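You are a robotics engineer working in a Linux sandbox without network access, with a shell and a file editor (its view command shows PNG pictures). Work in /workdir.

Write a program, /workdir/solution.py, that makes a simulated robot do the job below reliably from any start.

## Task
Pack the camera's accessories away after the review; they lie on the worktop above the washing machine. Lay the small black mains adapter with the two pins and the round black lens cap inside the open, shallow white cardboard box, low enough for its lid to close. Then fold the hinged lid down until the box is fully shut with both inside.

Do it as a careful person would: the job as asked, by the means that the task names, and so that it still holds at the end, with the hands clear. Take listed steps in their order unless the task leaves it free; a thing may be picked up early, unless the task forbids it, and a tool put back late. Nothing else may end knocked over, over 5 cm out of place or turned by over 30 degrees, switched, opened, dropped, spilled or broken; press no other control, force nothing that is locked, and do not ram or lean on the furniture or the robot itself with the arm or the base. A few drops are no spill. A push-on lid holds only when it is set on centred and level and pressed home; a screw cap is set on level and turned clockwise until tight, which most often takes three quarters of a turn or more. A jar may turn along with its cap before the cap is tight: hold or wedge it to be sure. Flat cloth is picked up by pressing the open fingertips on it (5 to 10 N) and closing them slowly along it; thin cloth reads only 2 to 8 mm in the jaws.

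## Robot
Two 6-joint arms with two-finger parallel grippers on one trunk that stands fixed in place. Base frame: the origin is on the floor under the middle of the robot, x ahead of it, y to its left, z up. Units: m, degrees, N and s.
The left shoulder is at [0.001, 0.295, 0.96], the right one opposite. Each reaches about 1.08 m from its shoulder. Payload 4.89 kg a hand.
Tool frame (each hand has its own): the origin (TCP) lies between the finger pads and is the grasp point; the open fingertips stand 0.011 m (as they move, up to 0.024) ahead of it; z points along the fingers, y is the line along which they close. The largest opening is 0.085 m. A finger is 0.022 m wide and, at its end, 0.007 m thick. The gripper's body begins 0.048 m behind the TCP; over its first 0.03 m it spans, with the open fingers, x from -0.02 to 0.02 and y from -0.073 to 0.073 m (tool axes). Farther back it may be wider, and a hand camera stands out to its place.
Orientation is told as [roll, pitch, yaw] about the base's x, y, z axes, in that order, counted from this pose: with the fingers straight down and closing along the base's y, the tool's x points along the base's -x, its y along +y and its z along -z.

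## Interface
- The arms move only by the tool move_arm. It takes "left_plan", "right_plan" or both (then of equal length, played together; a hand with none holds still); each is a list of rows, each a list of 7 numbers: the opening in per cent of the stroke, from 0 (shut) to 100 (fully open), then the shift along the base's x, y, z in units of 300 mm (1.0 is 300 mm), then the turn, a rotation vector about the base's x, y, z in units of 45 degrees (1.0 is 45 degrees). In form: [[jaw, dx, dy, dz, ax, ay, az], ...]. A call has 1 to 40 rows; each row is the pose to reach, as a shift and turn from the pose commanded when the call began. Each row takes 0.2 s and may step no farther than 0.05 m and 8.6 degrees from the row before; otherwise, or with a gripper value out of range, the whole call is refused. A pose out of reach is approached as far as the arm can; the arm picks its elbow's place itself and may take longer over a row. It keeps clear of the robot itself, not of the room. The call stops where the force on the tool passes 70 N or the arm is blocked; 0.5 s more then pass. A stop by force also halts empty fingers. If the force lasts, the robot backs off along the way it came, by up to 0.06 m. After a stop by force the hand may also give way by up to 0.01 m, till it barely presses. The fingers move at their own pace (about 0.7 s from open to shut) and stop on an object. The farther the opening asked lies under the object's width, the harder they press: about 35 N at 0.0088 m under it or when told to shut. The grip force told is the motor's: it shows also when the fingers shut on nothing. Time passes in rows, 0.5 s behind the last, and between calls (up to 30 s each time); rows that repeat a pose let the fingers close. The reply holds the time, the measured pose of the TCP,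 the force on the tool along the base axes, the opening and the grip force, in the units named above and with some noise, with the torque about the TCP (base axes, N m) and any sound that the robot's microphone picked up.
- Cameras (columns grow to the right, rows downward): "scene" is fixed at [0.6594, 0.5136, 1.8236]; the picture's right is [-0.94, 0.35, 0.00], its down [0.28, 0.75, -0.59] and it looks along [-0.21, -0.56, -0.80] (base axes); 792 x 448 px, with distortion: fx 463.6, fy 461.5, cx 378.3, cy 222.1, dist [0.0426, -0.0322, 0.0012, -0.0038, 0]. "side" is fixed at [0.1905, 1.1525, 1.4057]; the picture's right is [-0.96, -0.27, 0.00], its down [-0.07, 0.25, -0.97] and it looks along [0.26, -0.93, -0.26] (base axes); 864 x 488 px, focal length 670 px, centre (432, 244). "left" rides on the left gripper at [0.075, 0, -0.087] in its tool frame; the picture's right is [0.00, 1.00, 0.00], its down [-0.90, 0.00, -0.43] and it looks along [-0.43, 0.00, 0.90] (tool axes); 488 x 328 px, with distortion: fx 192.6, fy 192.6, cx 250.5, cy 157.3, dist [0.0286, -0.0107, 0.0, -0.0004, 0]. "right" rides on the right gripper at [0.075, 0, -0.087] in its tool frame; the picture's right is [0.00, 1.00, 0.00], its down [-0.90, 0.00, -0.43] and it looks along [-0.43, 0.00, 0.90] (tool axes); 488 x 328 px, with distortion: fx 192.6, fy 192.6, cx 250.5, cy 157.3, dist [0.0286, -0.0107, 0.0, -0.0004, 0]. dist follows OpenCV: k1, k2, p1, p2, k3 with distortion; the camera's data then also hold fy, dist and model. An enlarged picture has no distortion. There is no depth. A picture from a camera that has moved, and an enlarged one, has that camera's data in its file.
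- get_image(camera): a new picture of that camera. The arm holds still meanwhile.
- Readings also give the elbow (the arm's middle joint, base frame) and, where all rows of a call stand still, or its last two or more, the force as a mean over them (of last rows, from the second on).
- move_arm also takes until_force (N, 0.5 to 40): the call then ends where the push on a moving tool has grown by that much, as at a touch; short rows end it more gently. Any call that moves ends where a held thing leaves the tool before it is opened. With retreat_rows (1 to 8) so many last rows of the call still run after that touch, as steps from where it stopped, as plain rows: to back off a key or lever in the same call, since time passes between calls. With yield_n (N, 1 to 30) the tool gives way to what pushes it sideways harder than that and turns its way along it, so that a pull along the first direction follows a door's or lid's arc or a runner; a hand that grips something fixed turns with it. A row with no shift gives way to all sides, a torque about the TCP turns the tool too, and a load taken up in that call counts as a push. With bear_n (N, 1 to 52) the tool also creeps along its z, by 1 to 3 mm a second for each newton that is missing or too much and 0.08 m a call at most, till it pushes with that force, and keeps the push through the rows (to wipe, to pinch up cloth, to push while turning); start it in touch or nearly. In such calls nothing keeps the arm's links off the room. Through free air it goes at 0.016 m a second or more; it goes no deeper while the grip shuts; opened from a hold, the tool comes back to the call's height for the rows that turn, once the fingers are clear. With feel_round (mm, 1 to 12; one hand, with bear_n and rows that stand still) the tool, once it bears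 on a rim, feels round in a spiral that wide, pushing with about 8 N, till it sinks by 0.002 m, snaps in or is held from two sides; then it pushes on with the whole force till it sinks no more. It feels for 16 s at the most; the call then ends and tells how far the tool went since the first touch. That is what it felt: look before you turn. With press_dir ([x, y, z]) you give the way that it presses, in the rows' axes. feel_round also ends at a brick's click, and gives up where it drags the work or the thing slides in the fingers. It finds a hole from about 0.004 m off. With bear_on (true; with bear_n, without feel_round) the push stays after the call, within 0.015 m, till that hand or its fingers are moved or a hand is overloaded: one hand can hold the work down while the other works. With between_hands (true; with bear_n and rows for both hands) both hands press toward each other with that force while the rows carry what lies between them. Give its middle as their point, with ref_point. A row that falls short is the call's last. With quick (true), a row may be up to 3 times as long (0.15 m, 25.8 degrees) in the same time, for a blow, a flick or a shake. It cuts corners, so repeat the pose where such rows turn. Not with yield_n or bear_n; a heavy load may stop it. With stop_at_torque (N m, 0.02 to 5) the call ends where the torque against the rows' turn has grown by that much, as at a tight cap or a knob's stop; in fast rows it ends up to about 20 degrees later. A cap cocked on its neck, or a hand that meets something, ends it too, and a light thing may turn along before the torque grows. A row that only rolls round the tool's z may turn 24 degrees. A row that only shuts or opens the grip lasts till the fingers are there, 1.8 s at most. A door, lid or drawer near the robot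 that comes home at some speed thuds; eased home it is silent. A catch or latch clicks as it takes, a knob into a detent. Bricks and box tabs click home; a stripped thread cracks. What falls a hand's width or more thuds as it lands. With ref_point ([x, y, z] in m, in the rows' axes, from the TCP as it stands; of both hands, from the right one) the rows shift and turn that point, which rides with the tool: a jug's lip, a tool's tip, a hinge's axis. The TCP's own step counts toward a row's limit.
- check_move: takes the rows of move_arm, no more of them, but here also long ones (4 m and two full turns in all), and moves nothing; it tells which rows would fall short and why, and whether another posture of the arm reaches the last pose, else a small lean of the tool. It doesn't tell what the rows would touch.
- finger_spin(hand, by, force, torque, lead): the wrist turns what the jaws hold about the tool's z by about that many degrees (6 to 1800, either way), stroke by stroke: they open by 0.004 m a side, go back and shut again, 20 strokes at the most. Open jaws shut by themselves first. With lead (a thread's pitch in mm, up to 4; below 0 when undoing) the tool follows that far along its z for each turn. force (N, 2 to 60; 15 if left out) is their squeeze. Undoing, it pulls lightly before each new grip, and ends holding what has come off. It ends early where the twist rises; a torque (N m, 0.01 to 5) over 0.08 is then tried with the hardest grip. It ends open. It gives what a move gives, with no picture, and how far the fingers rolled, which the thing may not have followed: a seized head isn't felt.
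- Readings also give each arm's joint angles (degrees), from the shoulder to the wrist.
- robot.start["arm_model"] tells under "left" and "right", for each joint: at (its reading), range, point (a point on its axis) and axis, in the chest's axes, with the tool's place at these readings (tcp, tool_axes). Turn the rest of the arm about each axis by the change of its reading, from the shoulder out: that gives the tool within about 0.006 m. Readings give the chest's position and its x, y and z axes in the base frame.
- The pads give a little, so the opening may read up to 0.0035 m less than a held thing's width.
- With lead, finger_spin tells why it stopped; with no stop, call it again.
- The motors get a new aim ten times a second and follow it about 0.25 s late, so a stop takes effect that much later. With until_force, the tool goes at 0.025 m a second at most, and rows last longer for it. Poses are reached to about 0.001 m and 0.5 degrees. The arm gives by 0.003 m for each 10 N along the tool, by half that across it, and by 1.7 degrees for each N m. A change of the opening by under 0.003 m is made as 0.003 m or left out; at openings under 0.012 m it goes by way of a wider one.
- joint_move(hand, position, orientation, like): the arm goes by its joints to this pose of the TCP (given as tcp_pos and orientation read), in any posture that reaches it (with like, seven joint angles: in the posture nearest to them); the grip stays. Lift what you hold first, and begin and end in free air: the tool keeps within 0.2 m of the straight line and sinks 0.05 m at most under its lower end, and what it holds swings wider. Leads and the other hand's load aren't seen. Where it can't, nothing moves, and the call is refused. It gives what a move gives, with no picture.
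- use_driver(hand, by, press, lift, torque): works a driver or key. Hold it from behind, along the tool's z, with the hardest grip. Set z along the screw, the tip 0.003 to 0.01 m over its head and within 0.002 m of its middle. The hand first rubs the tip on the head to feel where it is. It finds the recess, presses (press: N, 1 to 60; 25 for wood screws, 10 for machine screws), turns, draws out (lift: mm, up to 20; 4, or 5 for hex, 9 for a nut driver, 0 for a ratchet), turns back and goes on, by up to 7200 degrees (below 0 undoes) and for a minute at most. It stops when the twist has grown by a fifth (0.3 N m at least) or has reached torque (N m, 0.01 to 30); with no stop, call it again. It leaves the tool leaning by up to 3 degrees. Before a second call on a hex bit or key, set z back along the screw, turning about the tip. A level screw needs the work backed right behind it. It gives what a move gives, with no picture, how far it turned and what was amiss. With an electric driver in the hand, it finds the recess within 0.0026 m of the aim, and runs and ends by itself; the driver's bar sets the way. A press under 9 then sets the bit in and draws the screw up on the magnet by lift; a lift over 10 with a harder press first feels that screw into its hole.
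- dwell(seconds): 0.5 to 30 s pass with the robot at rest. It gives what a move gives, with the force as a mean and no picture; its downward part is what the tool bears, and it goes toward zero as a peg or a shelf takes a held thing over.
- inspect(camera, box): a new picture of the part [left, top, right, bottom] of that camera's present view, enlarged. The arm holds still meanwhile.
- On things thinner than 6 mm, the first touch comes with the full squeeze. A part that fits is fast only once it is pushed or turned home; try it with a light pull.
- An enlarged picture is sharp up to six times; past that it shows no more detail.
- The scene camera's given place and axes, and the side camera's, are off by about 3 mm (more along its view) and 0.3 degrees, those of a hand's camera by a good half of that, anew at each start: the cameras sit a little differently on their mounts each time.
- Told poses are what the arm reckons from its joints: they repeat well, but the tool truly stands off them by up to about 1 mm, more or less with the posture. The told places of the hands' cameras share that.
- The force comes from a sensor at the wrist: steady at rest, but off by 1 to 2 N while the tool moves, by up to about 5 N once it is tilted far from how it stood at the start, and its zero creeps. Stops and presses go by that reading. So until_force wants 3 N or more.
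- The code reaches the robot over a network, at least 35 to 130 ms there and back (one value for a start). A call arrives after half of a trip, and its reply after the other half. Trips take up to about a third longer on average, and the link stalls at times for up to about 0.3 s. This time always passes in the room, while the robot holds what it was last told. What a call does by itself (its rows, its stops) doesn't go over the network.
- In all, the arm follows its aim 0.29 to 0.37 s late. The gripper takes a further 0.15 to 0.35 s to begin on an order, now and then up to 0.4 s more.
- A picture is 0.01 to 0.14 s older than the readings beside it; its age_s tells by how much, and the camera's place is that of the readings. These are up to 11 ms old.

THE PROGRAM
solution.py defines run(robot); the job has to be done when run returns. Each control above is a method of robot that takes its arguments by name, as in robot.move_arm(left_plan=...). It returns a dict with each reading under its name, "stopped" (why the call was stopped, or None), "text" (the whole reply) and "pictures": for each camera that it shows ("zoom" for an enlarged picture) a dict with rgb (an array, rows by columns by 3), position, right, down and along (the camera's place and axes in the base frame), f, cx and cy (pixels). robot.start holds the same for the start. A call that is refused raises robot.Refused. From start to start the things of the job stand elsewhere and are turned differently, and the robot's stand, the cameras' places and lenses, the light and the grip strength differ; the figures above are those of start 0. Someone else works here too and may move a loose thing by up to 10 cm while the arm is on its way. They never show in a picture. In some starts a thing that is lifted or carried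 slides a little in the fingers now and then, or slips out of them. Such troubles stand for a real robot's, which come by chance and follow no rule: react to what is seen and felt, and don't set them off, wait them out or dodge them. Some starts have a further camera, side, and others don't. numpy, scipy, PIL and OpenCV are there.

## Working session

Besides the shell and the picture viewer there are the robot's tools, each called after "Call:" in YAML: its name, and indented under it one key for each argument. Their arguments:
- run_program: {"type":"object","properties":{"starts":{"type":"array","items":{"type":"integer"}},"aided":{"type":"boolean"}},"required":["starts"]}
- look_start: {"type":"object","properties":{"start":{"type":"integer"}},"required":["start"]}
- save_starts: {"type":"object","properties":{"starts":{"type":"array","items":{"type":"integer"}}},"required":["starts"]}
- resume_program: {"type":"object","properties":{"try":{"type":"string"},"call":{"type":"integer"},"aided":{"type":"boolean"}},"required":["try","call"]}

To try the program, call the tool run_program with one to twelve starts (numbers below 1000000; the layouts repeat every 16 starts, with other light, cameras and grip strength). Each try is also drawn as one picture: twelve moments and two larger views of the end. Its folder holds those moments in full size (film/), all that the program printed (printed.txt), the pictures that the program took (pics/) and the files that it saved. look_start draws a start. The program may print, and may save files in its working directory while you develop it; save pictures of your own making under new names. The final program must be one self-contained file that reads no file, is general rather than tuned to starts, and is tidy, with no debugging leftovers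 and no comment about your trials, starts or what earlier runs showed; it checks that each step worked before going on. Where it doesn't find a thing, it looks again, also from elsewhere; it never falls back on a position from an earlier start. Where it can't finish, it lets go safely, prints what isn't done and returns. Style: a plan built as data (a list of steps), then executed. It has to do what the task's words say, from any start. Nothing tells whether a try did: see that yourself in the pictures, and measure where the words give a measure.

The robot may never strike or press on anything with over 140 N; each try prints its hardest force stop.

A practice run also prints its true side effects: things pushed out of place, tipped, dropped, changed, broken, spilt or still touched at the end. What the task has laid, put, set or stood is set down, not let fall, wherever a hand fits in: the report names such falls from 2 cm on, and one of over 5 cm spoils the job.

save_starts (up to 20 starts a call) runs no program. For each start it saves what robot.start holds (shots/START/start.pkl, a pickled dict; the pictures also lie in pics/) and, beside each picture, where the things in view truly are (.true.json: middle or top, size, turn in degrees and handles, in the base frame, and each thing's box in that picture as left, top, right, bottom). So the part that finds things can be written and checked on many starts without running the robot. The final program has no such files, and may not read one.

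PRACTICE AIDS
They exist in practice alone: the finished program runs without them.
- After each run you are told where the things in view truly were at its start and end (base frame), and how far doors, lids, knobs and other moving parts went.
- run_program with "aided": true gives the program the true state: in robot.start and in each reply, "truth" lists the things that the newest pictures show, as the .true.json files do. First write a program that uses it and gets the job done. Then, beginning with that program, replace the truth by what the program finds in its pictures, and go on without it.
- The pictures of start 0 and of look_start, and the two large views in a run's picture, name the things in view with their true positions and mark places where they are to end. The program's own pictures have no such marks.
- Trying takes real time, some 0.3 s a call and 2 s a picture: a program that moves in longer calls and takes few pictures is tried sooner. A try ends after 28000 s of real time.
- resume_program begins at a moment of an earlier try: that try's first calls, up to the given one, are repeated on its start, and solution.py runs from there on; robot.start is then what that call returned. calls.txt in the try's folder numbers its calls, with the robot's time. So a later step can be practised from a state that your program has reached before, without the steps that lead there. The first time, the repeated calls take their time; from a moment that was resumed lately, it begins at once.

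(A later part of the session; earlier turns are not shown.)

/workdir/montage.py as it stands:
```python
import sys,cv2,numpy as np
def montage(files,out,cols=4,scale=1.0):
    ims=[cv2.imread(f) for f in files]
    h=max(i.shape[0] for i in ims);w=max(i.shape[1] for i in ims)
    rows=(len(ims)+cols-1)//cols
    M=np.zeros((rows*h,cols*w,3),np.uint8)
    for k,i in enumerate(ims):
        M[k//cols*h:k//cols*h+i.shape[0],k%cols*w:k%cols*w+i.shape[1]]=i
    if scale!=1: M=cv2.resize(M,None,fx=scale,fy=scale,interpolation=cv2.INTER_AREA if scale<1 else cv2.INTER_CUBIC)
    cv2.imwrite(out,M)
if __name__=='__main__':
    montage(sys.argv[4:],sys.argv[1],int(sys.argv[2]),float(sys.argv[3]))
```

View /workdir/m1.png

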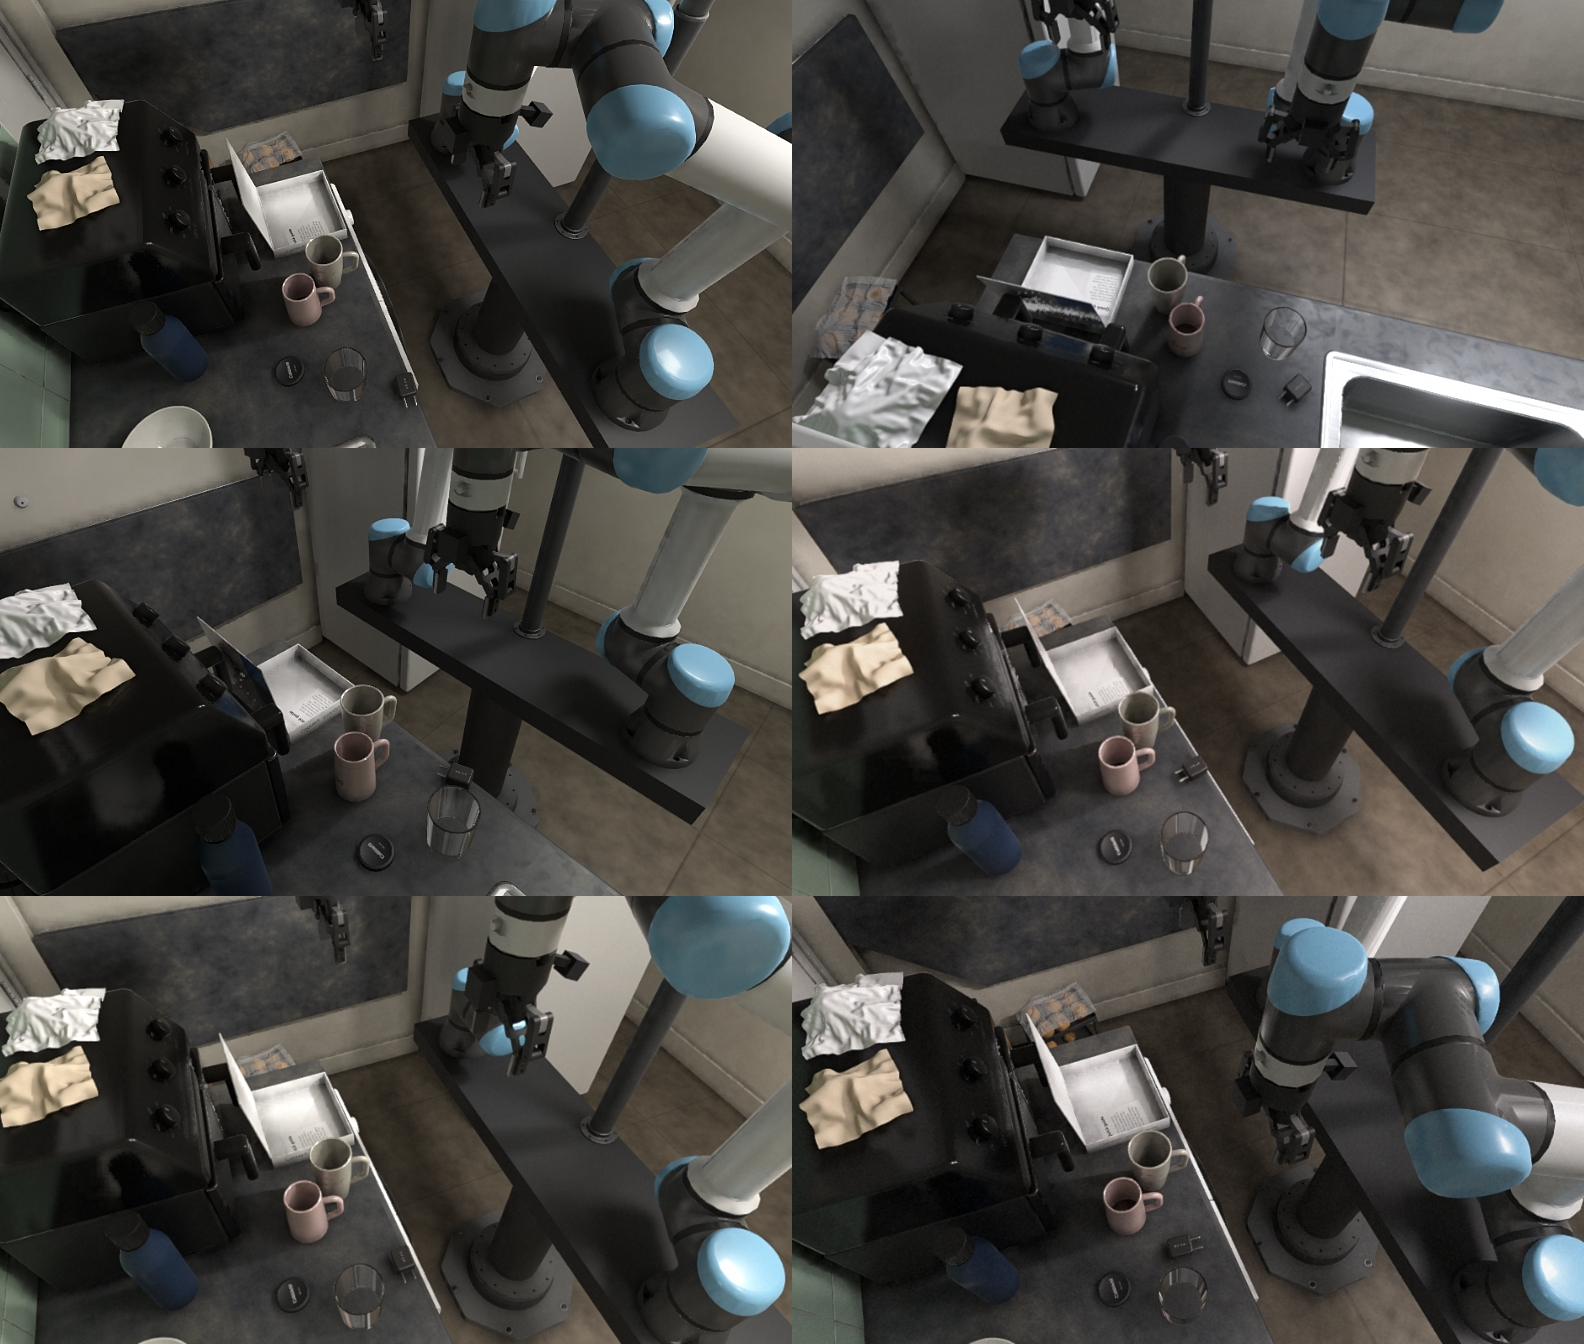

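View /workdir/m2.png

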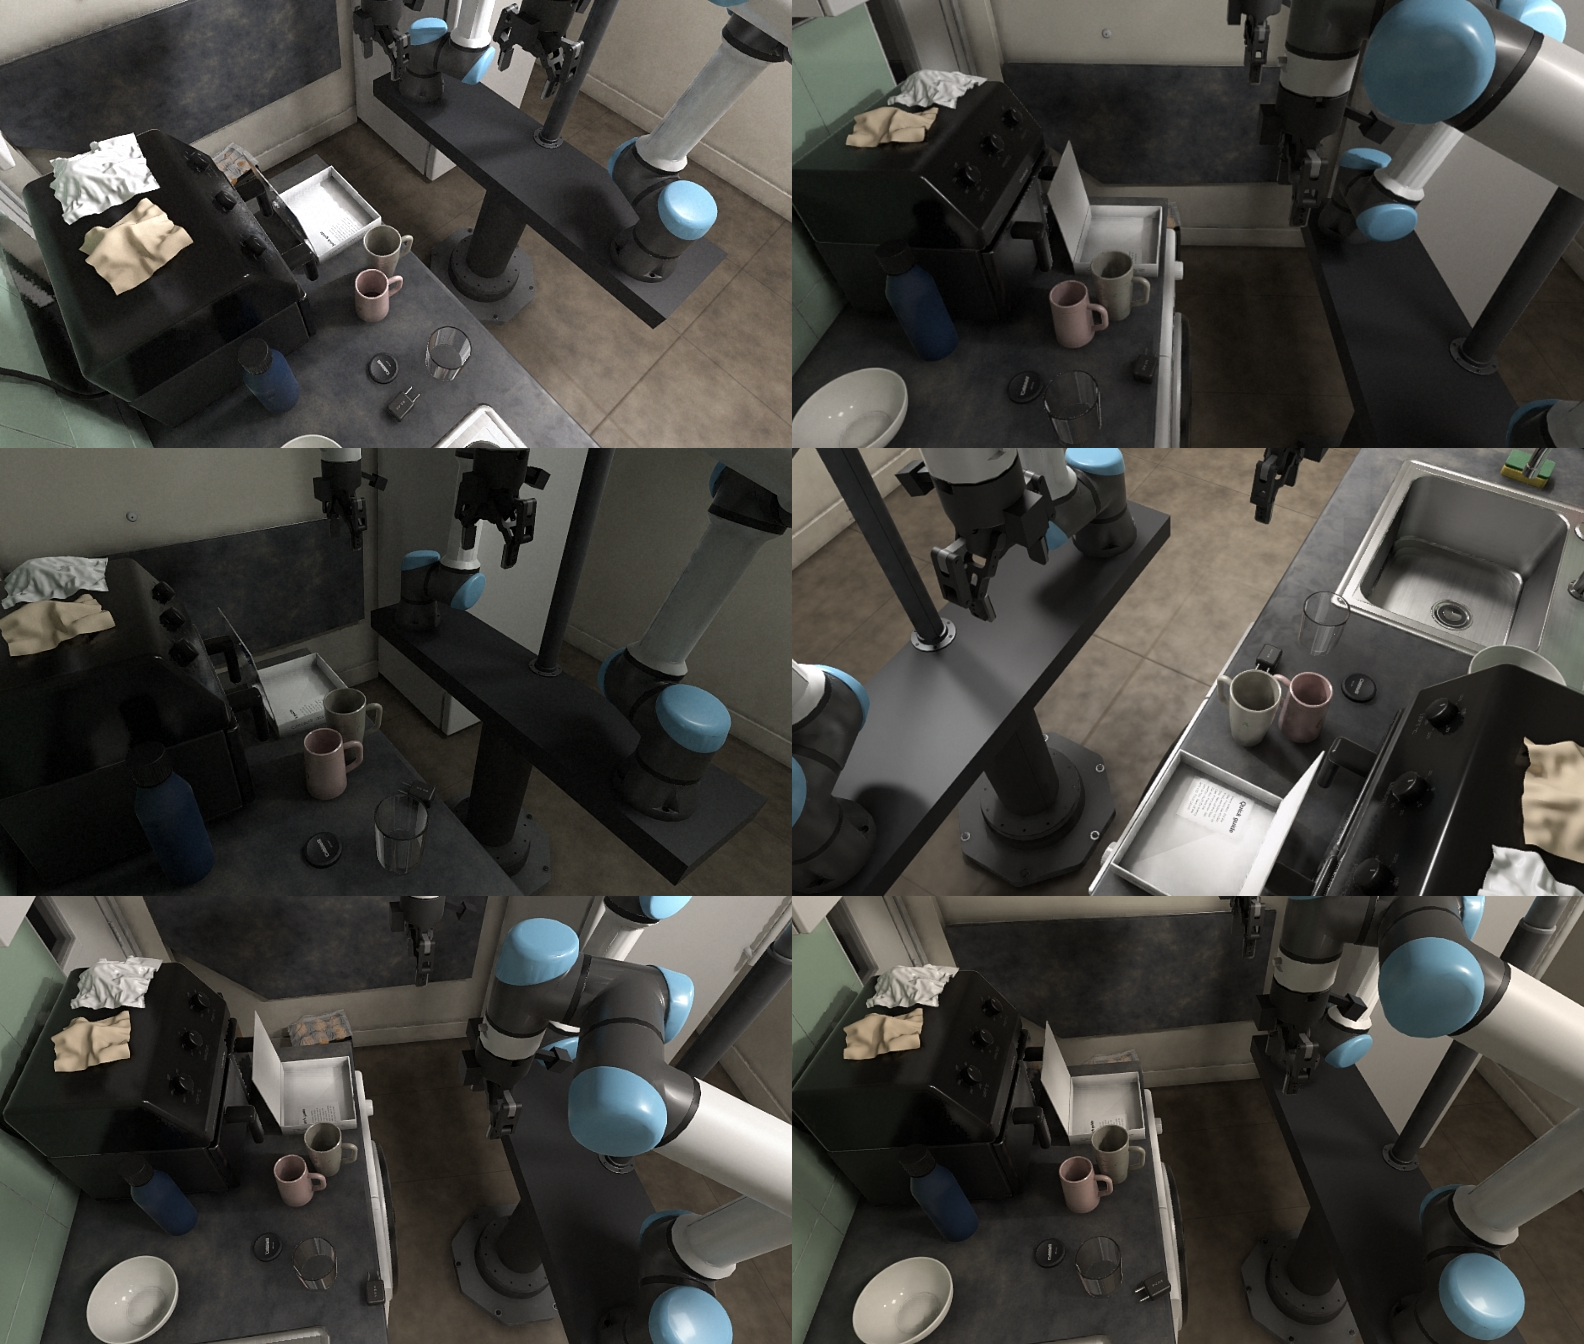

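```bash
cd /workdir; python3 montage.py m4.png 4 1 shots/{0,1,2,3,4,5,6,7}/pics/000_{left,right}.png; python3 -c "import scipy,cv2,numpy;print(scipy.__version__,cv2.__version__,numpy.__version__)"
```

```text
1.16.1 4.12.0 2.3.5
```

View /workdir/m4.png

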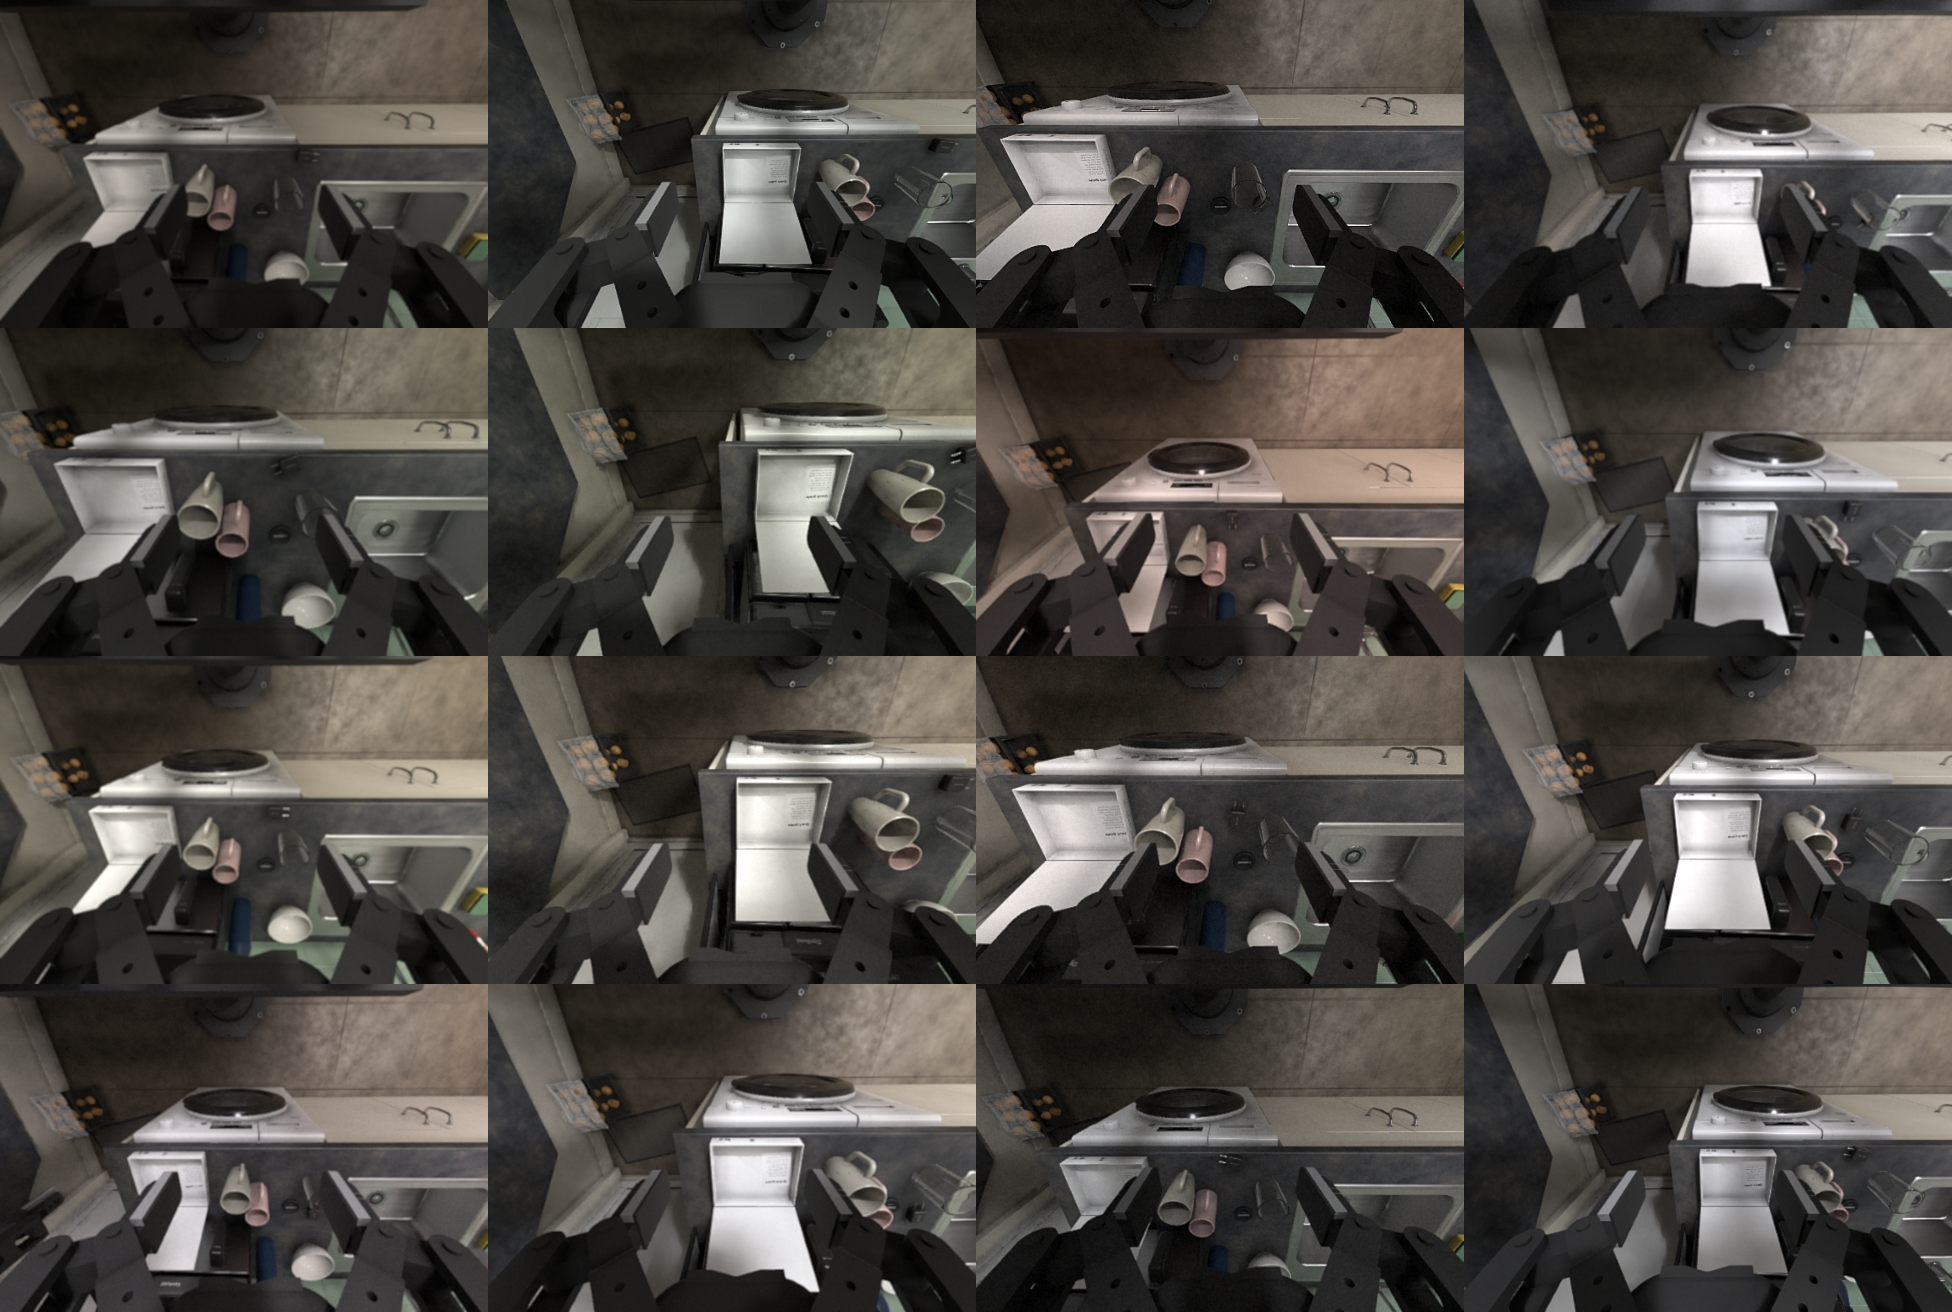

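```bash
cd /workdir; mkdir -p dev; cat > dev/base.py <<'E'
import numpy as np, cv2, pickle
from scipy.spatial.transform import Rotation as Rot
R0=np.diag([-1.,1.,-1.])
def ori(roll=0,pitch=0,yaw=0): return Rot.from_euler('xyz',[roll,pitch,yaw],degrees=True).as_matrix()@R0
class Bot:
    def __init__(s,robot):
        s.r=robot; s.last=robot.start; s.jaw={'left':100.,'right':100.}; s.n=0
    def pose(s,h): return np.array(s.last[h+'_tcp_pos']), ori(*s.last[h+'_orientation'])
    def rows(s,h,way,step=0.04,turn=7.5):
        p0,Q0=s.pose(h); p,Q=p0,Q0; out=[]
        for (p1,Q1) in way:
            p1=np.array(p1,float)
            rv=Rot.from_matrix(Q1@Q.T).as_rotvec()
            n=max(1,int(np.ceil(max(np.linalg.norm(p1-p)/step,np.degrees(np.linalg.norm(rv))/turn))))
            for k in range(1,n+1):
                pk=p+(p1-p)*k/n; Qk=Rot.from_rotvec(rv*k/n).as_matrix()@Q
                out.append([s.jaw[h],*((pk-p0)/0.3),*(Rot.from_matrix(Qk@Q0.T).as_rotvec(degrees=True)/45)])
            p,Q=p1,Q1
        return [[float(v) for v in r] for r in out]
    def go(s,h,p,Q=None,jaw=None,step=0.04,**kw):
        if jaw is not None: s.jaw[h]=jaw
        if Q is None: Q=s.pose(h)[1]
        return s.path(h,[(p,Q)],step,**kw)
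    def path(s,h,way,step=0.04,**kw):
        r=s.r.move_arm(**{h+'_plan':s.rows(h,way,step)},**kw); s.last=r
        print(h,'t',r['t'],r[h+'_tcp_pos'],r[h+'_orientation'],'F',r[h+'_contact_force'],'open',r[h+'_opening'],r[h+'_grasp_force'],r['stopped'],list(r.get('pictures',{})))
        return r
    def save(s,pic,name):
        pickle.dump(pic,open(name+'.pkl','wb'))
E
cat dev/base.py > solution.py; cat >> solution.py <<'E'
def run(robot):
    b=Bot(robot)
    r=b.go('left',[0.56,0.18,1.17],ori(0,0,0))
    print(r['text'])
    r=robot.get_image(camera='left'); print(r['text'])
    r=robot.inspect(camera='left',box=[150,40,350,240]); print(r['text'], {k:v for k,v in r['pictures']['zoom'].items() if k!='rgb'}, r['pictures']['zoom']['rgb'].shape)
    r=robot.inspect(camera='left',box=[280,60,380,140]); print({k:v for k,v in r['pictures']['zoom'].items() if k!='rgb'}, r['pictures']['zoom']['rgb'].shape)
    r=b.go('right',[0.58,-0.21,1.2],ori(0,0,0))
    r=robot.inspect(camera='right',box=[130,40,370,300])
    r=robot.inspect(camera='side',box=[320,140,500,320])
    r=robot.inspect(camera='scene',box=[190,110,390,290])
    r=robot.inspect(camera='scene',box=[260,320,440,430])
    r=robot.inspect(camera='side',box=[420,0,640,200])
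    print(robot.check_move(left_plan=[[100,0,-1.2,0,0,0,0]])['text'])
E
```

```text
(no output)
```

Call:
run_program:
  starts: [0]

```text
start 0: the program ran to its end; ended at 5 s after 11 calls; force stops 0; side effects: none; picture: runs/002_start0/film.png
truly, at the start (base frame, m): mains adapter middle [0.518, 0.28, 0.912], turned 84.0 degrees; camera box inside top [0.6, -0.21, 0.903], turned -90.0 degrees; lens cap middle [0.72, 0.16, 0.905], turned -90.0 degrees; camera box lid middle [0.7, -0.21, 1.026], turned to 98.0 degrees (shut 0.0, open 150.0); right heat dial middle [0.801, -0.262, 1.192], turned to 0.0 degrees (shut 0.0, open 300.0); latte mug middle [0.571, -0.007, 0.964], turned 166.0 degrees; fryer timer dial middle [0.806, -0.154, 1.192], turned to 0.0 degrees (shut 0.0, open 300.0)
truly, at the end (base frame, m): mains adapter middle [0.518, 0.28, 0.912], turned 84.0 degrees; camera box inside top [0.6, -0.21, 0.903], turned -90.0 degrees; lens cap middle [0.72, 0.16, 0.905], turned -90.0 degrees; camera box lid middle [0.7, -0.21, 1.026], turned to 98.0 degrees (shut 0.0, open 150.0); right heat dial middle [0.801, -0.262, 1.192], turned to 0.0 degrees (shut 0.0, open 300.0); fryer timer dial middle [0.806, -0.154, 1.192], turned to 0.0 degrees (shut 0.0, open 300.0); tumbler middle [0.62, 0.225, 0.946], turned -90.0 degrees; tea mug middle [0.641, 0.048, 0.954], turned 167.0 degrees; latte mug middle [0.571, -0.007, 0.964], turned 166.0 degrees; left heat dial middle [0.812, -0.046, 1.192], turned to 0.0 degrees (shut 0.0, open 300.0); camera box middle [0.6, -0.21, 0.918], turned -90.0 degrees; guide leaflet middle [0.6, -0.155, 0.904], its own corners [[0.548, -0.123, 0.904], [0.552, -0.193, 0.904], [0.652, -0.187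, 0.904], [0.648, -0.117, 0.904]], 100% lying open; right fryer drawer middle [0.818, -0.271, 0.996], slid to 0.0 (shut 0.0, open 0.2); left fryer drawer middle [0.828, -0.091, 0.992], slid to 0.0 (shut 0.0, open 0.2); bottle cap middle [0.9, 0.078, 1.122], turned -70.0 degrees; air fryer middle [0.923, -0.16, 1.069], turned -93.0 degrees
truly, parts that move: camera box lid turns from 0 (shut) to 150 (open) degrees: 98 at the start, 98 to 98 on the way, 98 at the end; right heat dial turns from 0 (shut) to 300 (open) degrees: 0 at the start, 0 to 0 on the way, 0 at the end; fryer timer dial turns from 0 (shut) to 300 (open) degrees: 0 at the start, 0 to 0 on the way, 0 at the end; left heat dial turns from 0 (shut) to 300 (open) degrees: 0 at the start, 0 to 0 on the way, 0 at the end; soap drawer slides from 0 (shut) to 190 (open) mm: 0 at the start, 0 to 0 on the way, 0 at the end; left fryer drawer slides from 0 (shut) to 200 (open) mm: 0 at the start, 0 to 0 on the way, 0 at the end; right fryer drawer slides from 0 (shut) to 200 (open) mm: 0 at the start, 0 to 0 on the way, 0 at the end
left t 2.1 [0.5598, 0.1798, 1.1702] [-0.2, 0.0, 0.0] F [-1.2, -0.9, -0.1] open 0.0851 0.0 None []
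t: 2.1
left_tcp_pos: [0.5598, 0.1798, 1.1702]
left_orientation: [-0.2, 0.0, 0.0]
left_contact_force: [-1.2, -0.9, -0.1]
left_torque: [0.11, -0.17, 0.01]
left_opening: 0.0851
left_grasp_force: 0.0
left_joint angles: [11.6, 6.4, 0.0, 79.3, 85.7, 89.8, 11.7]
left_elbow: [0.1051, 0.4039, 1.3821]
right_tcp_pos: [0.3928, -0.2653, 1.3061]
right_orientation: [0.0, -0.1, 0.1]
right_contact_force: [0.5, -0.1, 0.3]
right_torque: [0.0, 0.08, 0.0]
right_opening: 0.0851
right_grasp_force: 0.0
right_joint angles: [3.5, -14.8, 0.0, 77.9, 63.3, 90.0, 3.4]
right_elbow: [-0.049, -0.4199, 1.3709]
left joints allow a turn about the tool's z of: [180.0, -160.0]
chest position: [-0.0003, 0.0001, 0.9599]
chest axes: [[1.0, 0.0, 0.0002], [0.0, 1.0, 0.0], [-0.0002, 0.0, 1.0]]
taken
1.65 times; it has an f, cx and cy of its own {'position': array([0.4848, 0.1804, 1.2571]), 'right': array([-0.0015,  1.    , -0.0033]), 'down': array([0.9022, 0.0028, 0.4313]), 'along': array([ 0.4313, -0.0023, -0.9022]), 'f': 317.6, 'cx': 244.6, 'cy': 191.6, 'age_s': 0.113} (327, 488, 3)
{'position': array([0.4845, 0.1803, 1.2572]), 'right': array([-0.0016,  1.    , -0.0032]), 'down': array([0.902 , 0.0027, 0.4318]), 'along': array([ 0.4318, -0.0023, -0.902 ]), 'f': 793.4, 'cx': -80.6, 'cy': 398.0, 'age_s': 0.116} (327, 488, 3)
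right t 4.2 [0.5803, -0.2103, 1.1995] [-0.1, 0.1, 0.1] F [0.6, 0.2, 0.0] open 0.0851 0.1 None []
left hand would fall short: row 1 (row 1: the arm would meet the other arm; short by 0.048 m and 0.0 degrees; no clear posture reaches the last pose from here; it does with the tool turned by [-15.0, 0.0, 0.0] degrees about the base axes)
```

```bash
cd /workdir; ls runs/002_start0 runs/002_start0/pics; cat runs/002_start0/calls.txt; python3 montage.py m1.png 3 1.3 runs/002_start0/pics/*.png
```

```text
runs/002_start0:
calls.txt
film
film.png
pics
printed.txt
solution.py

runs/002_start0/pics:
000_left.json
000_left.png
000_right.json
000_right.png
000_scene.json
000_scene.png
000_side.json
000_side.png
002_left.json
002_left.png
003_zoom.json
003_zoom.png
004_zoom.json
004_zoom.png
006_zoom.json
006_zoom.png
007_zoom.json
007_zoom.png
008_zoom.json
008_zoom.png
009_zoom.json
009_zoom.png
010_zoom.json
010_zoom.png
1 2.1 s move_arm
2 2.1 s get_image
3 2.2 s inspect
4 2.3 s inspect
5 4.2 s move_arm
6 4.2 s inspect
7 4.3 s inspect
8 4.4 s inspect
9 4.4 s inspect
10 4.5 s inspect
11 4.6 s check_move
```

View /workdir/m1.png

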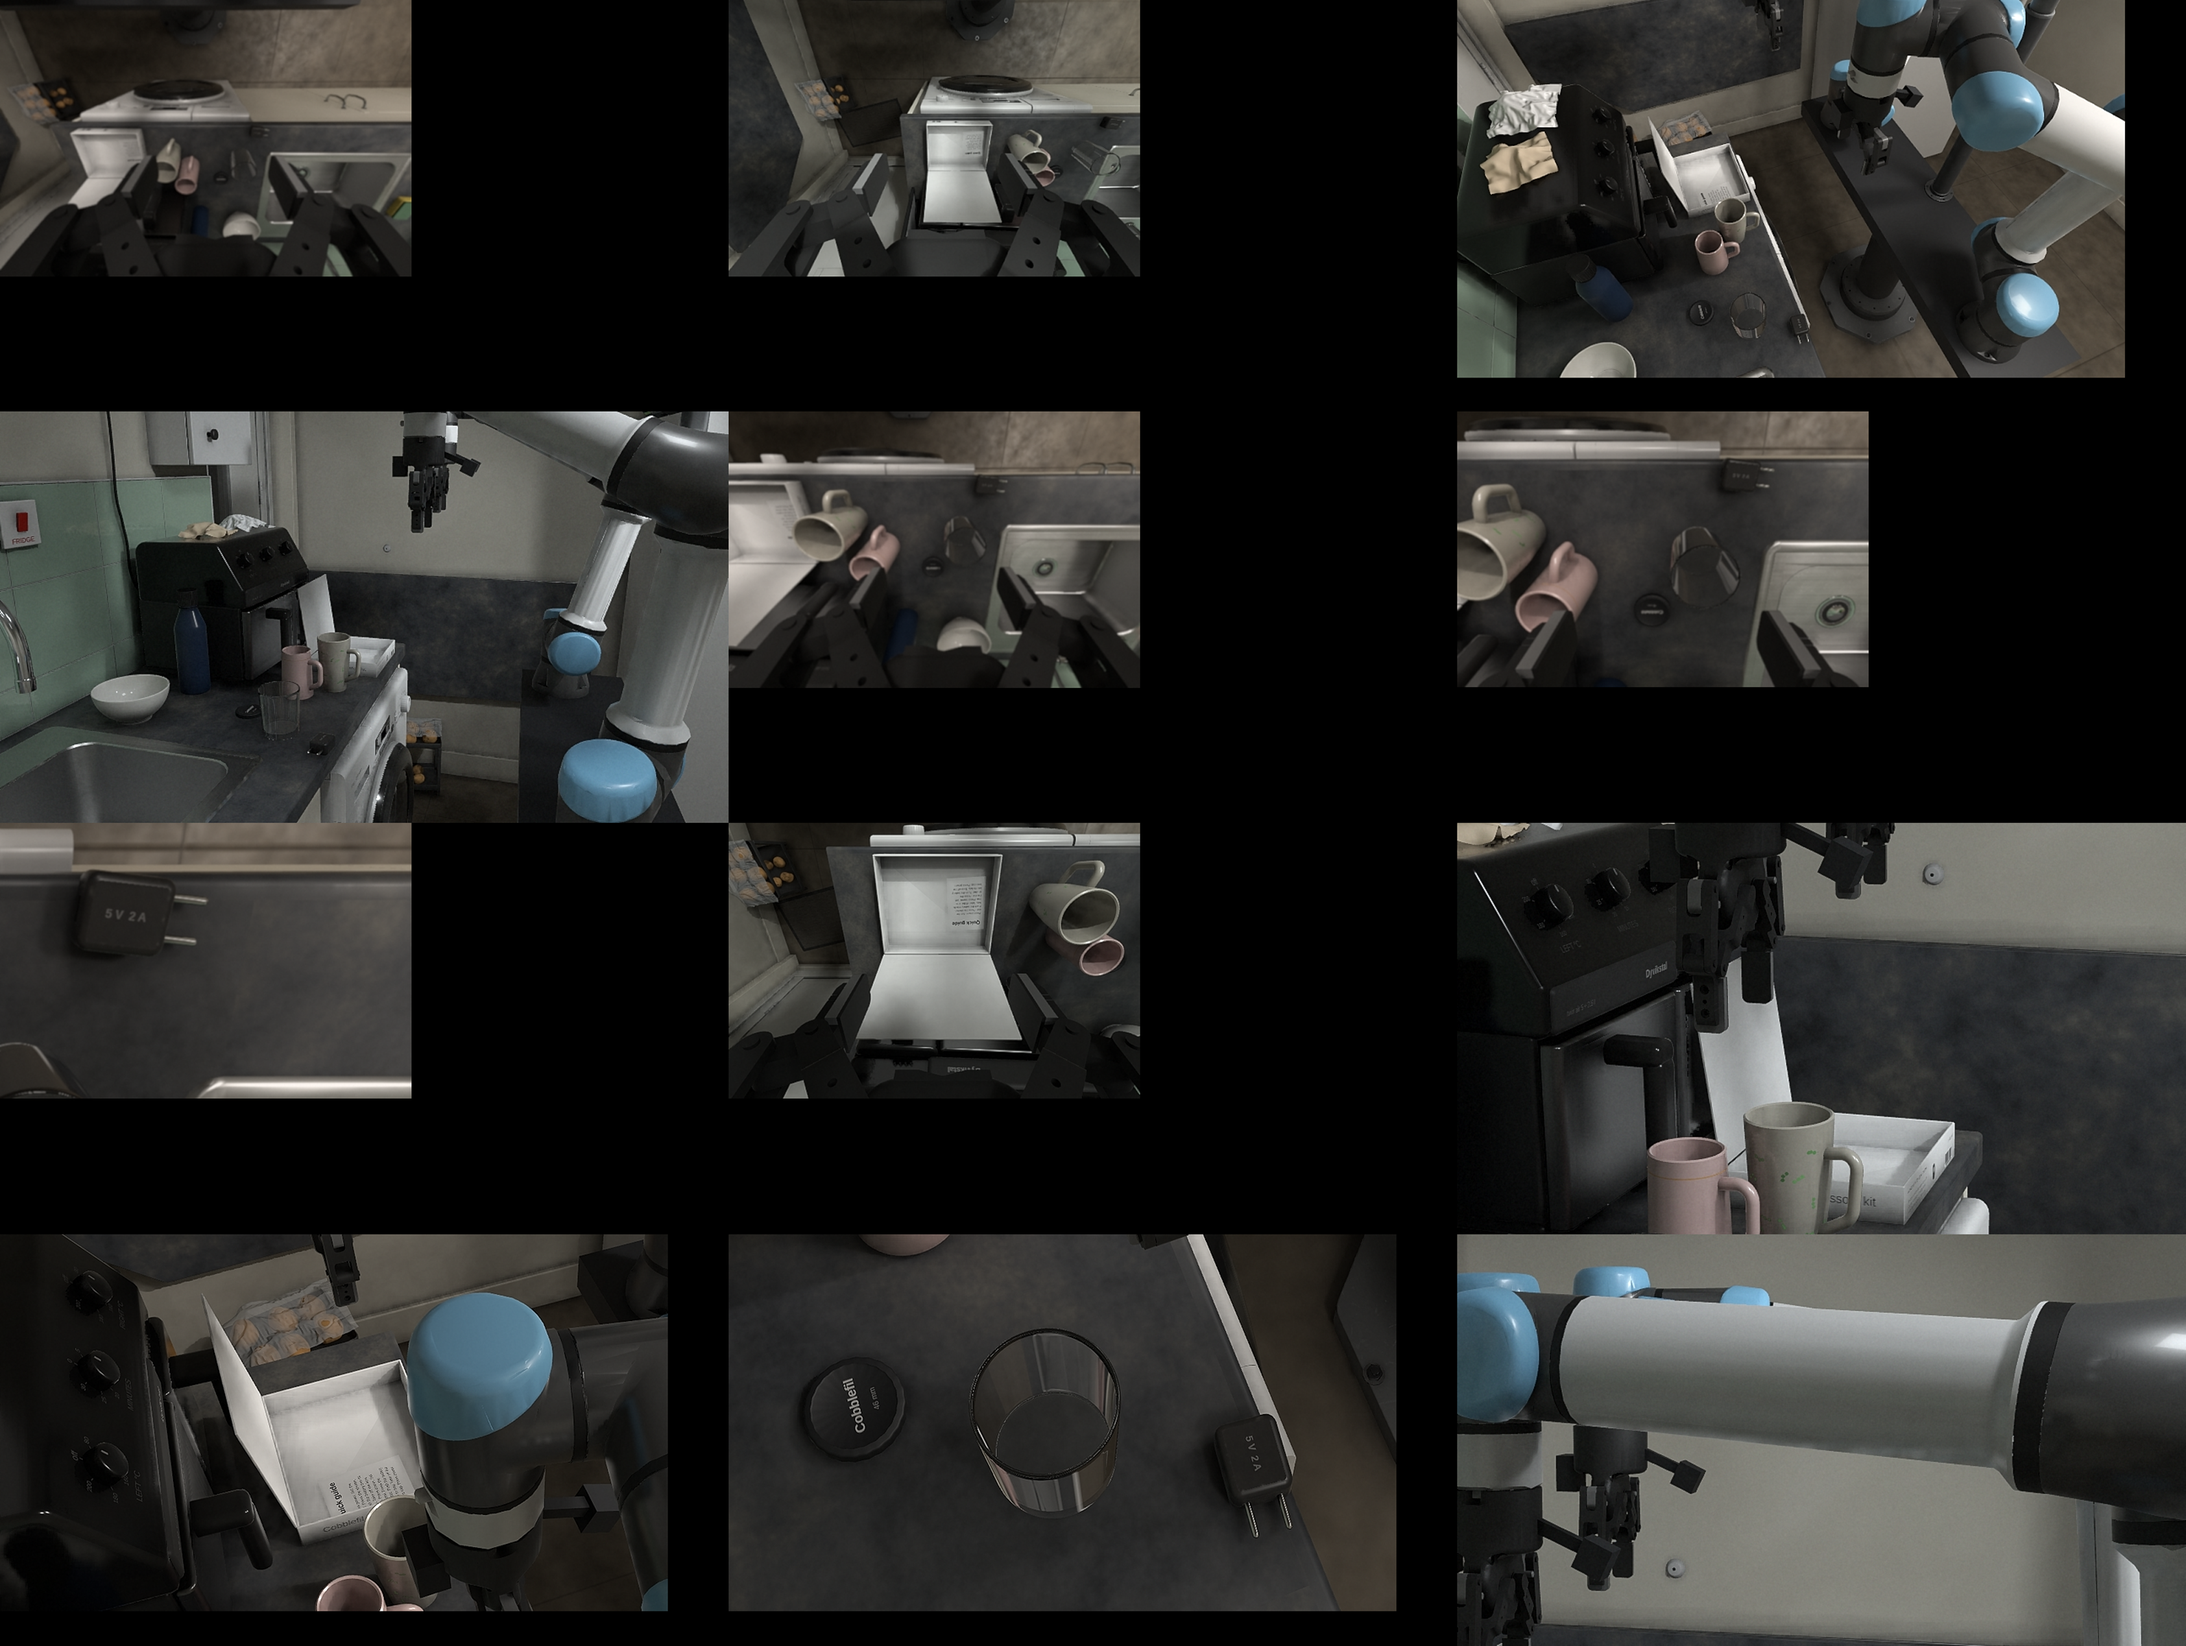

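```bash
cd /workdir; cat dev/base.py > solution.py; cat >> solution.py <<'E'
def lid(robot):
    r=robot.inspect(camera='side',box=[320,110,520,320])
    for t in r.get('truth',[]):
        if t['name']=='camera box lid': print('   lid',t['now'],t['pivot'])
def run(robot):
    b=Bot(robot)
    T={t['name']:t for t in robot.start['truth']}
    H=np.array(T['camera box lid']['pivot'])
    b.go('right',[0.35,-0.5,1.3],ori(0,0,0))
    Q=ori(0,-20,0)
    tz=Q[:,2]; tx=Q[:,0]
    print(tz,tx)
    def tcp(a,r,gap=0.0):
        a=np.radians(a); u=np.array([-np.cos(a),0,np.sin(a)]); n=np.array([np.sin(a),0,np.cos(a)])
        corner=H+u*r+n*(0.002+gap)
        return corner-tz*0.024-tx*0.011
    p=tcp(98,0.15,0.02)
    b.go('left',[0.6,H[1],1.25],Q,jaw=0)
    b.go('left',p-tz*0.06)
    lid(robot)
    b.go('left',p,until_force=5)
    lid(robot)
    for a0,a1 in [(98,80),(80,60),(60,30),(30,8)]:
        r=b.path('left',[(tcp(a,0.15),Q) for a in np.linspace(a0,a1,6)])
        print([l for l in r['text'].split('\n') if 'sound' in l or 'heard' in l])
        lid(robot)
    b.go('left',b.pose('left')[0]+[0,0,0.03])
    robot.dwell(seconds=2)
    lid(robot)
    r=b.go('left',tcp(0,0.15,-0.008),until_force=5,step=0.004)
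    print(r['text']); print(list(r))
    lid(robot)
    b.go('left',b.pose('left')[0]+[0,0,0.1])
    robot.dwell(seconds=2)
    lid(robot)
    robot.get_image(camera='left')
E
```

```text
(no output)
```

Call:
run_program:
  starts: [0]
  aided: true

```text
start 0: the program ran to its end; ended at 28 s after 23 calls; force stops 0; side effects: none; picture: runs/003_start0/film.png
truly, at the start (base frame, m): mains adapter middle [0.518, 0.28, 0.912], turned 84.0 degrees; camera box inside top [0.6, -0.21, 0.903], turned -90.0 degrees; lens cap middle [0.72, 0.16, 0.905], turned -90.0 degrees; camera box lid middle [0.7, -0.21, 1.026], turned to 98.0 degrees (shut 0.0, open 150.0); right heat dial middle [0.801, -0.262, 1.192], turned to 0.0 degrees (shut 0.0, open 300.0); latte mug middle [0.571, -0.007, 0.964], turned 166.0 degrees; fryer timer dial middle [0.806, -0.154, 1.192], turned to 0.0 degrees (shut 0.0, open 300.0)
truly, at the end (base frame, m): mains adapter middle [0.518, 0.28, 0.912], turned 84.0 degrees; camera box inside top [0.593, -0.204, 0.903], turned -94.0 degrees; lens cap middle [0.72, 0.16, 0.905], turned -90.0 degrees; camera box lid middle [0.7, -0.212, 1.024], turned to 102.9 degrees (shut 0.0, open 150.0); camera box middle [0.593, -0.204, 0.918], turned -94.0 degrees; guide leaflet middle [0.597, -0.15, 0.904], its own corners [[0.547, -0.114, 0.904], [0.546, -0.184, 0.904], [0.646, -0.185, 0.904], [0.647, -0.115, 0.904]], 100% lying open; latte mug middle [0.571, -0.007, 0.964], turned 166.0 degrees; right fryer drawer middle [0.818, -0.271, 0.996], slid to 0.0 (shut 0.0, open 0.2); right heat dial middle [0.801, -0.262, 1.192], turned to 0.0 degrees (shut 0.0, open 300.0); washer power button middle [0.477, -0.176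, 0.768], slid to -0.0 (shut 0.0, open 0.002); tea mug middle [0.641, 0.048, 0.954], turned 167.0 degrees; program dial middle [0.469, -0.261, 0.771], turned to 0.0 degrees (shut 0.0, open 324.0); fryer timer dial middle [0.806, -0.154, 1.192], turned to 0.0 degrees (shut 0.0, open 300.0); start button middle [0.477, -0.139, 0.756], slid to -0.0 (shut 0.0, open 0.002); left fryer drawer middle [0.828, -0.091, 0.992], slid to 0.0 (shut 0.0, open 0.2); rinse button middle [0.477, -0.096, 0.754], slid to -0.0 (shut 0.0, open 0.002)
truly, parts that move: camera box lid turns from 0 (shut) to 150 (open) degrees: 98 at the start, 98 to 102.9 on the way, 102.9 at the end; right heat dial turns from 0 (shut) to 300 (open) degrees: 0 at the start, 0 to 0 on the way, 0 at the end; fryer timer dial turns from 0 (shut) to 300 (open) degrees: 0 at the start, 0 to 0 on the way, 0 at the end; left heat dial turns from 0 (shut) to 300 (open) degrees: 0 at the start, 0 to 0 on the way, 0 at the end; right fryer drawer slides from 0 (shut) to 200 (open) mm: 0 at the start, 0 to 0 on the way, 0 at the end; left fryer drawer slides from 0 (shut) to 200 (open) mm: 0 at the start, 0 to 0 on the way, 0 at the end; program dial turns from 0 (shut) to 324 (open) degrees: 0 at the start, 0 to 0 on the way, 0 at the end; rinse button slides from 0 (shut) to 2 (open) mm: -0 at the start, -0 to -0 on the way, -0 at the end
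0.         -0.34202014]
left t 4.8 [0.5873, -0.1917, 1.2522] [-0.3, -19.0, 0.1] F [-0.6, -0.6, 0.5] open 0.0 27.8 None []
left t 5.7 [0.6098, -0.193, 1.2341] [-0.5, -19.3, 0.2] F [0.2, -0.5, -0.3] open 0.0 27.9 None []
   lid 98.0 [0.688, -0.21, 0.939]
left t 9.8 [0.6656, -0.1998, 1.1761] [-0.7, -19.6, 0.2] F [-0.7, -0.7, 0.4] open 0.0 28.2 None []
   lid 98.0 [0.688, -0.21, 0.939]
left t 10.9 [0.7002, -0.2055, 1.1309] [-0.5, -20.4, 0.2] F [0.0, -0.2, 4.6] open 0.0 24.6 None []
[]
   lid 102.2 [0.682, -0.21, 0.939]
left t 13.0 [0.6168, -0.2106, 1.0936] [0.3, -19.7, -0.5] F [-0.8, -1.2, 0.4] open 0.0 28.5 None []
[]
   lid 102.9 [0.68, -0.21, 0.939]
left t 15.0 [0.5609, -0.2096, 1.0417] [-0.4, -20.0, 0.2] F [0.0, -0.4, 1.0] open 0.0 28.5 None []
[]
   lid 102.9 [0.68, -0.21, 0.939]
left t 17.0 [0.5417, -0.2097, 0.9883] [0.1, -20.2, 0.0] F [0.1, -0.4, 0.8] open 0.0 28.4 None []
[]
   lid 102.9 [0.68, -0.21, 0.939]
left t 17.9 [0.5418, -0.2105, 1.0183] [0.1, -20.1, 0.0] F [-0.3, -0.3, -0.6] open 0.0 28.3 None []
   lid 102.9 [0.68, -0.21, 0.939]
left t 24.3 [0.5402, -0.21, 0.9593] [0.1, -20.2, 0.0] F [-0.2, -0.8, 0.7] open 0.0 28.3 None []
t: 24.3
left_tcp_pos: [0.5402, -0.21, 0.9593]
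left_orientation: [0.1, -20.2, 0.0]
left_contact_force: [-0.2, -0.8, 0.7]
left_torque: [0.11, 0.0, 0.07]
left_opening: 0.0
left_grasp_force: 28.3
left_joint angles: [47.5, 38.7, 0.0, 70.6, 123.1, 104.8, 45.7]
left_elbow: [0.2341, 0.22, 1.2921]
right_tcp_pos: [0.3499, -0.5, 1.2999]
right_orientation: [-0.1, -0.1, 0.0]
right_contact_force: [0.6, 0.6, 0.4]
right_torque: [-0.06, 0.1, 0.02]
right_opening: 0.0851
right_grasp_force: 0.0
right_joint angles: [-41.9, -23.9, 0.0, 84.3, 60.6, 90.0, -41.9]
right_elbow: [-0.0631, -0.3002, 1.349]
left joints allow a turn about the tool's z of: [220.0, -130.0]
chest position: [-0.0002, 0.0001, 0.9599]
chest axes: [[1.0, 0.0, 0.0], [0.0, 1.0, 0.0], [0.0, 0.0, 1.0]]
['stopped', 'text', 't', 'left_tcp_pos', 'left_orientation', 'left_contact_force', 'left_torque', 'left_opening', 'left_grasp_force', 'left_joint angles', 'left_elbow', 'right_tcp_pos', 'right_orientation', 'right_contact_force', 'right_torque', 'right_opening', 'right_grasp_force', 'right_joint angles', 'right_elbow', "left joints allow a turn about the tool's z of", 'chest position', 'chest axes', 'truth', 'pictures']
   lid 102.9 [0.68, -0.21, 0.939]
left t 25.6 [0.5397, -0.2097, 1.0591] [0.1, -20.1, 0.0] F [-0.3, -0.1, -0.4] open 0.0 28.7 None []
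   lid 102.9 [0.68, -0.21, 0.939]
```

```bash
cd /workdir; head -8 runs/003_start0/printed.txt; python3 montage.py m1.png 3 0.6 runs/003_start0/pics/*zoom.png
```

```text
right t 1.9 [0.3494, -0.5, 1.3] [0.2, -0.2, 0.1] F [0.0, 0.5, 0.1] open 0.0851 0.1 None []
[ 0.34202014  0.         -0.93969262] [-0.93969262  0.         -0.34202014]
left t 4.8 [0.5873, -0.1917, 1.2522] [-0.3, -19.0, 0.1] F [-0.6, -0.6, 0.5] open 0.0 27.8 None []
left t 5.7 [0.6098, -0.193, 1.2341] [-0.5, -19.3, 0.2] F [0.2, -0.5, -0.3] open 0.0 27.9 None []
   lid 98.0 [0.688, -0.21, 0.939]
left t 9.8 [0.6656, -0.1998, 1.1761] [-0.7, -19.6, 0.2] F [-0.7, -0.7, 0.4] open 0.0 28.2 None []
   lid 98.0 [0.688, -0.21, 0.939]
left t 10.9 [0.7002, -0.2055, 1.1309] [-0.5, -20.4, 0.2] F [0.0, -0.2, 4.6] open 0.0 24.6 None []
```

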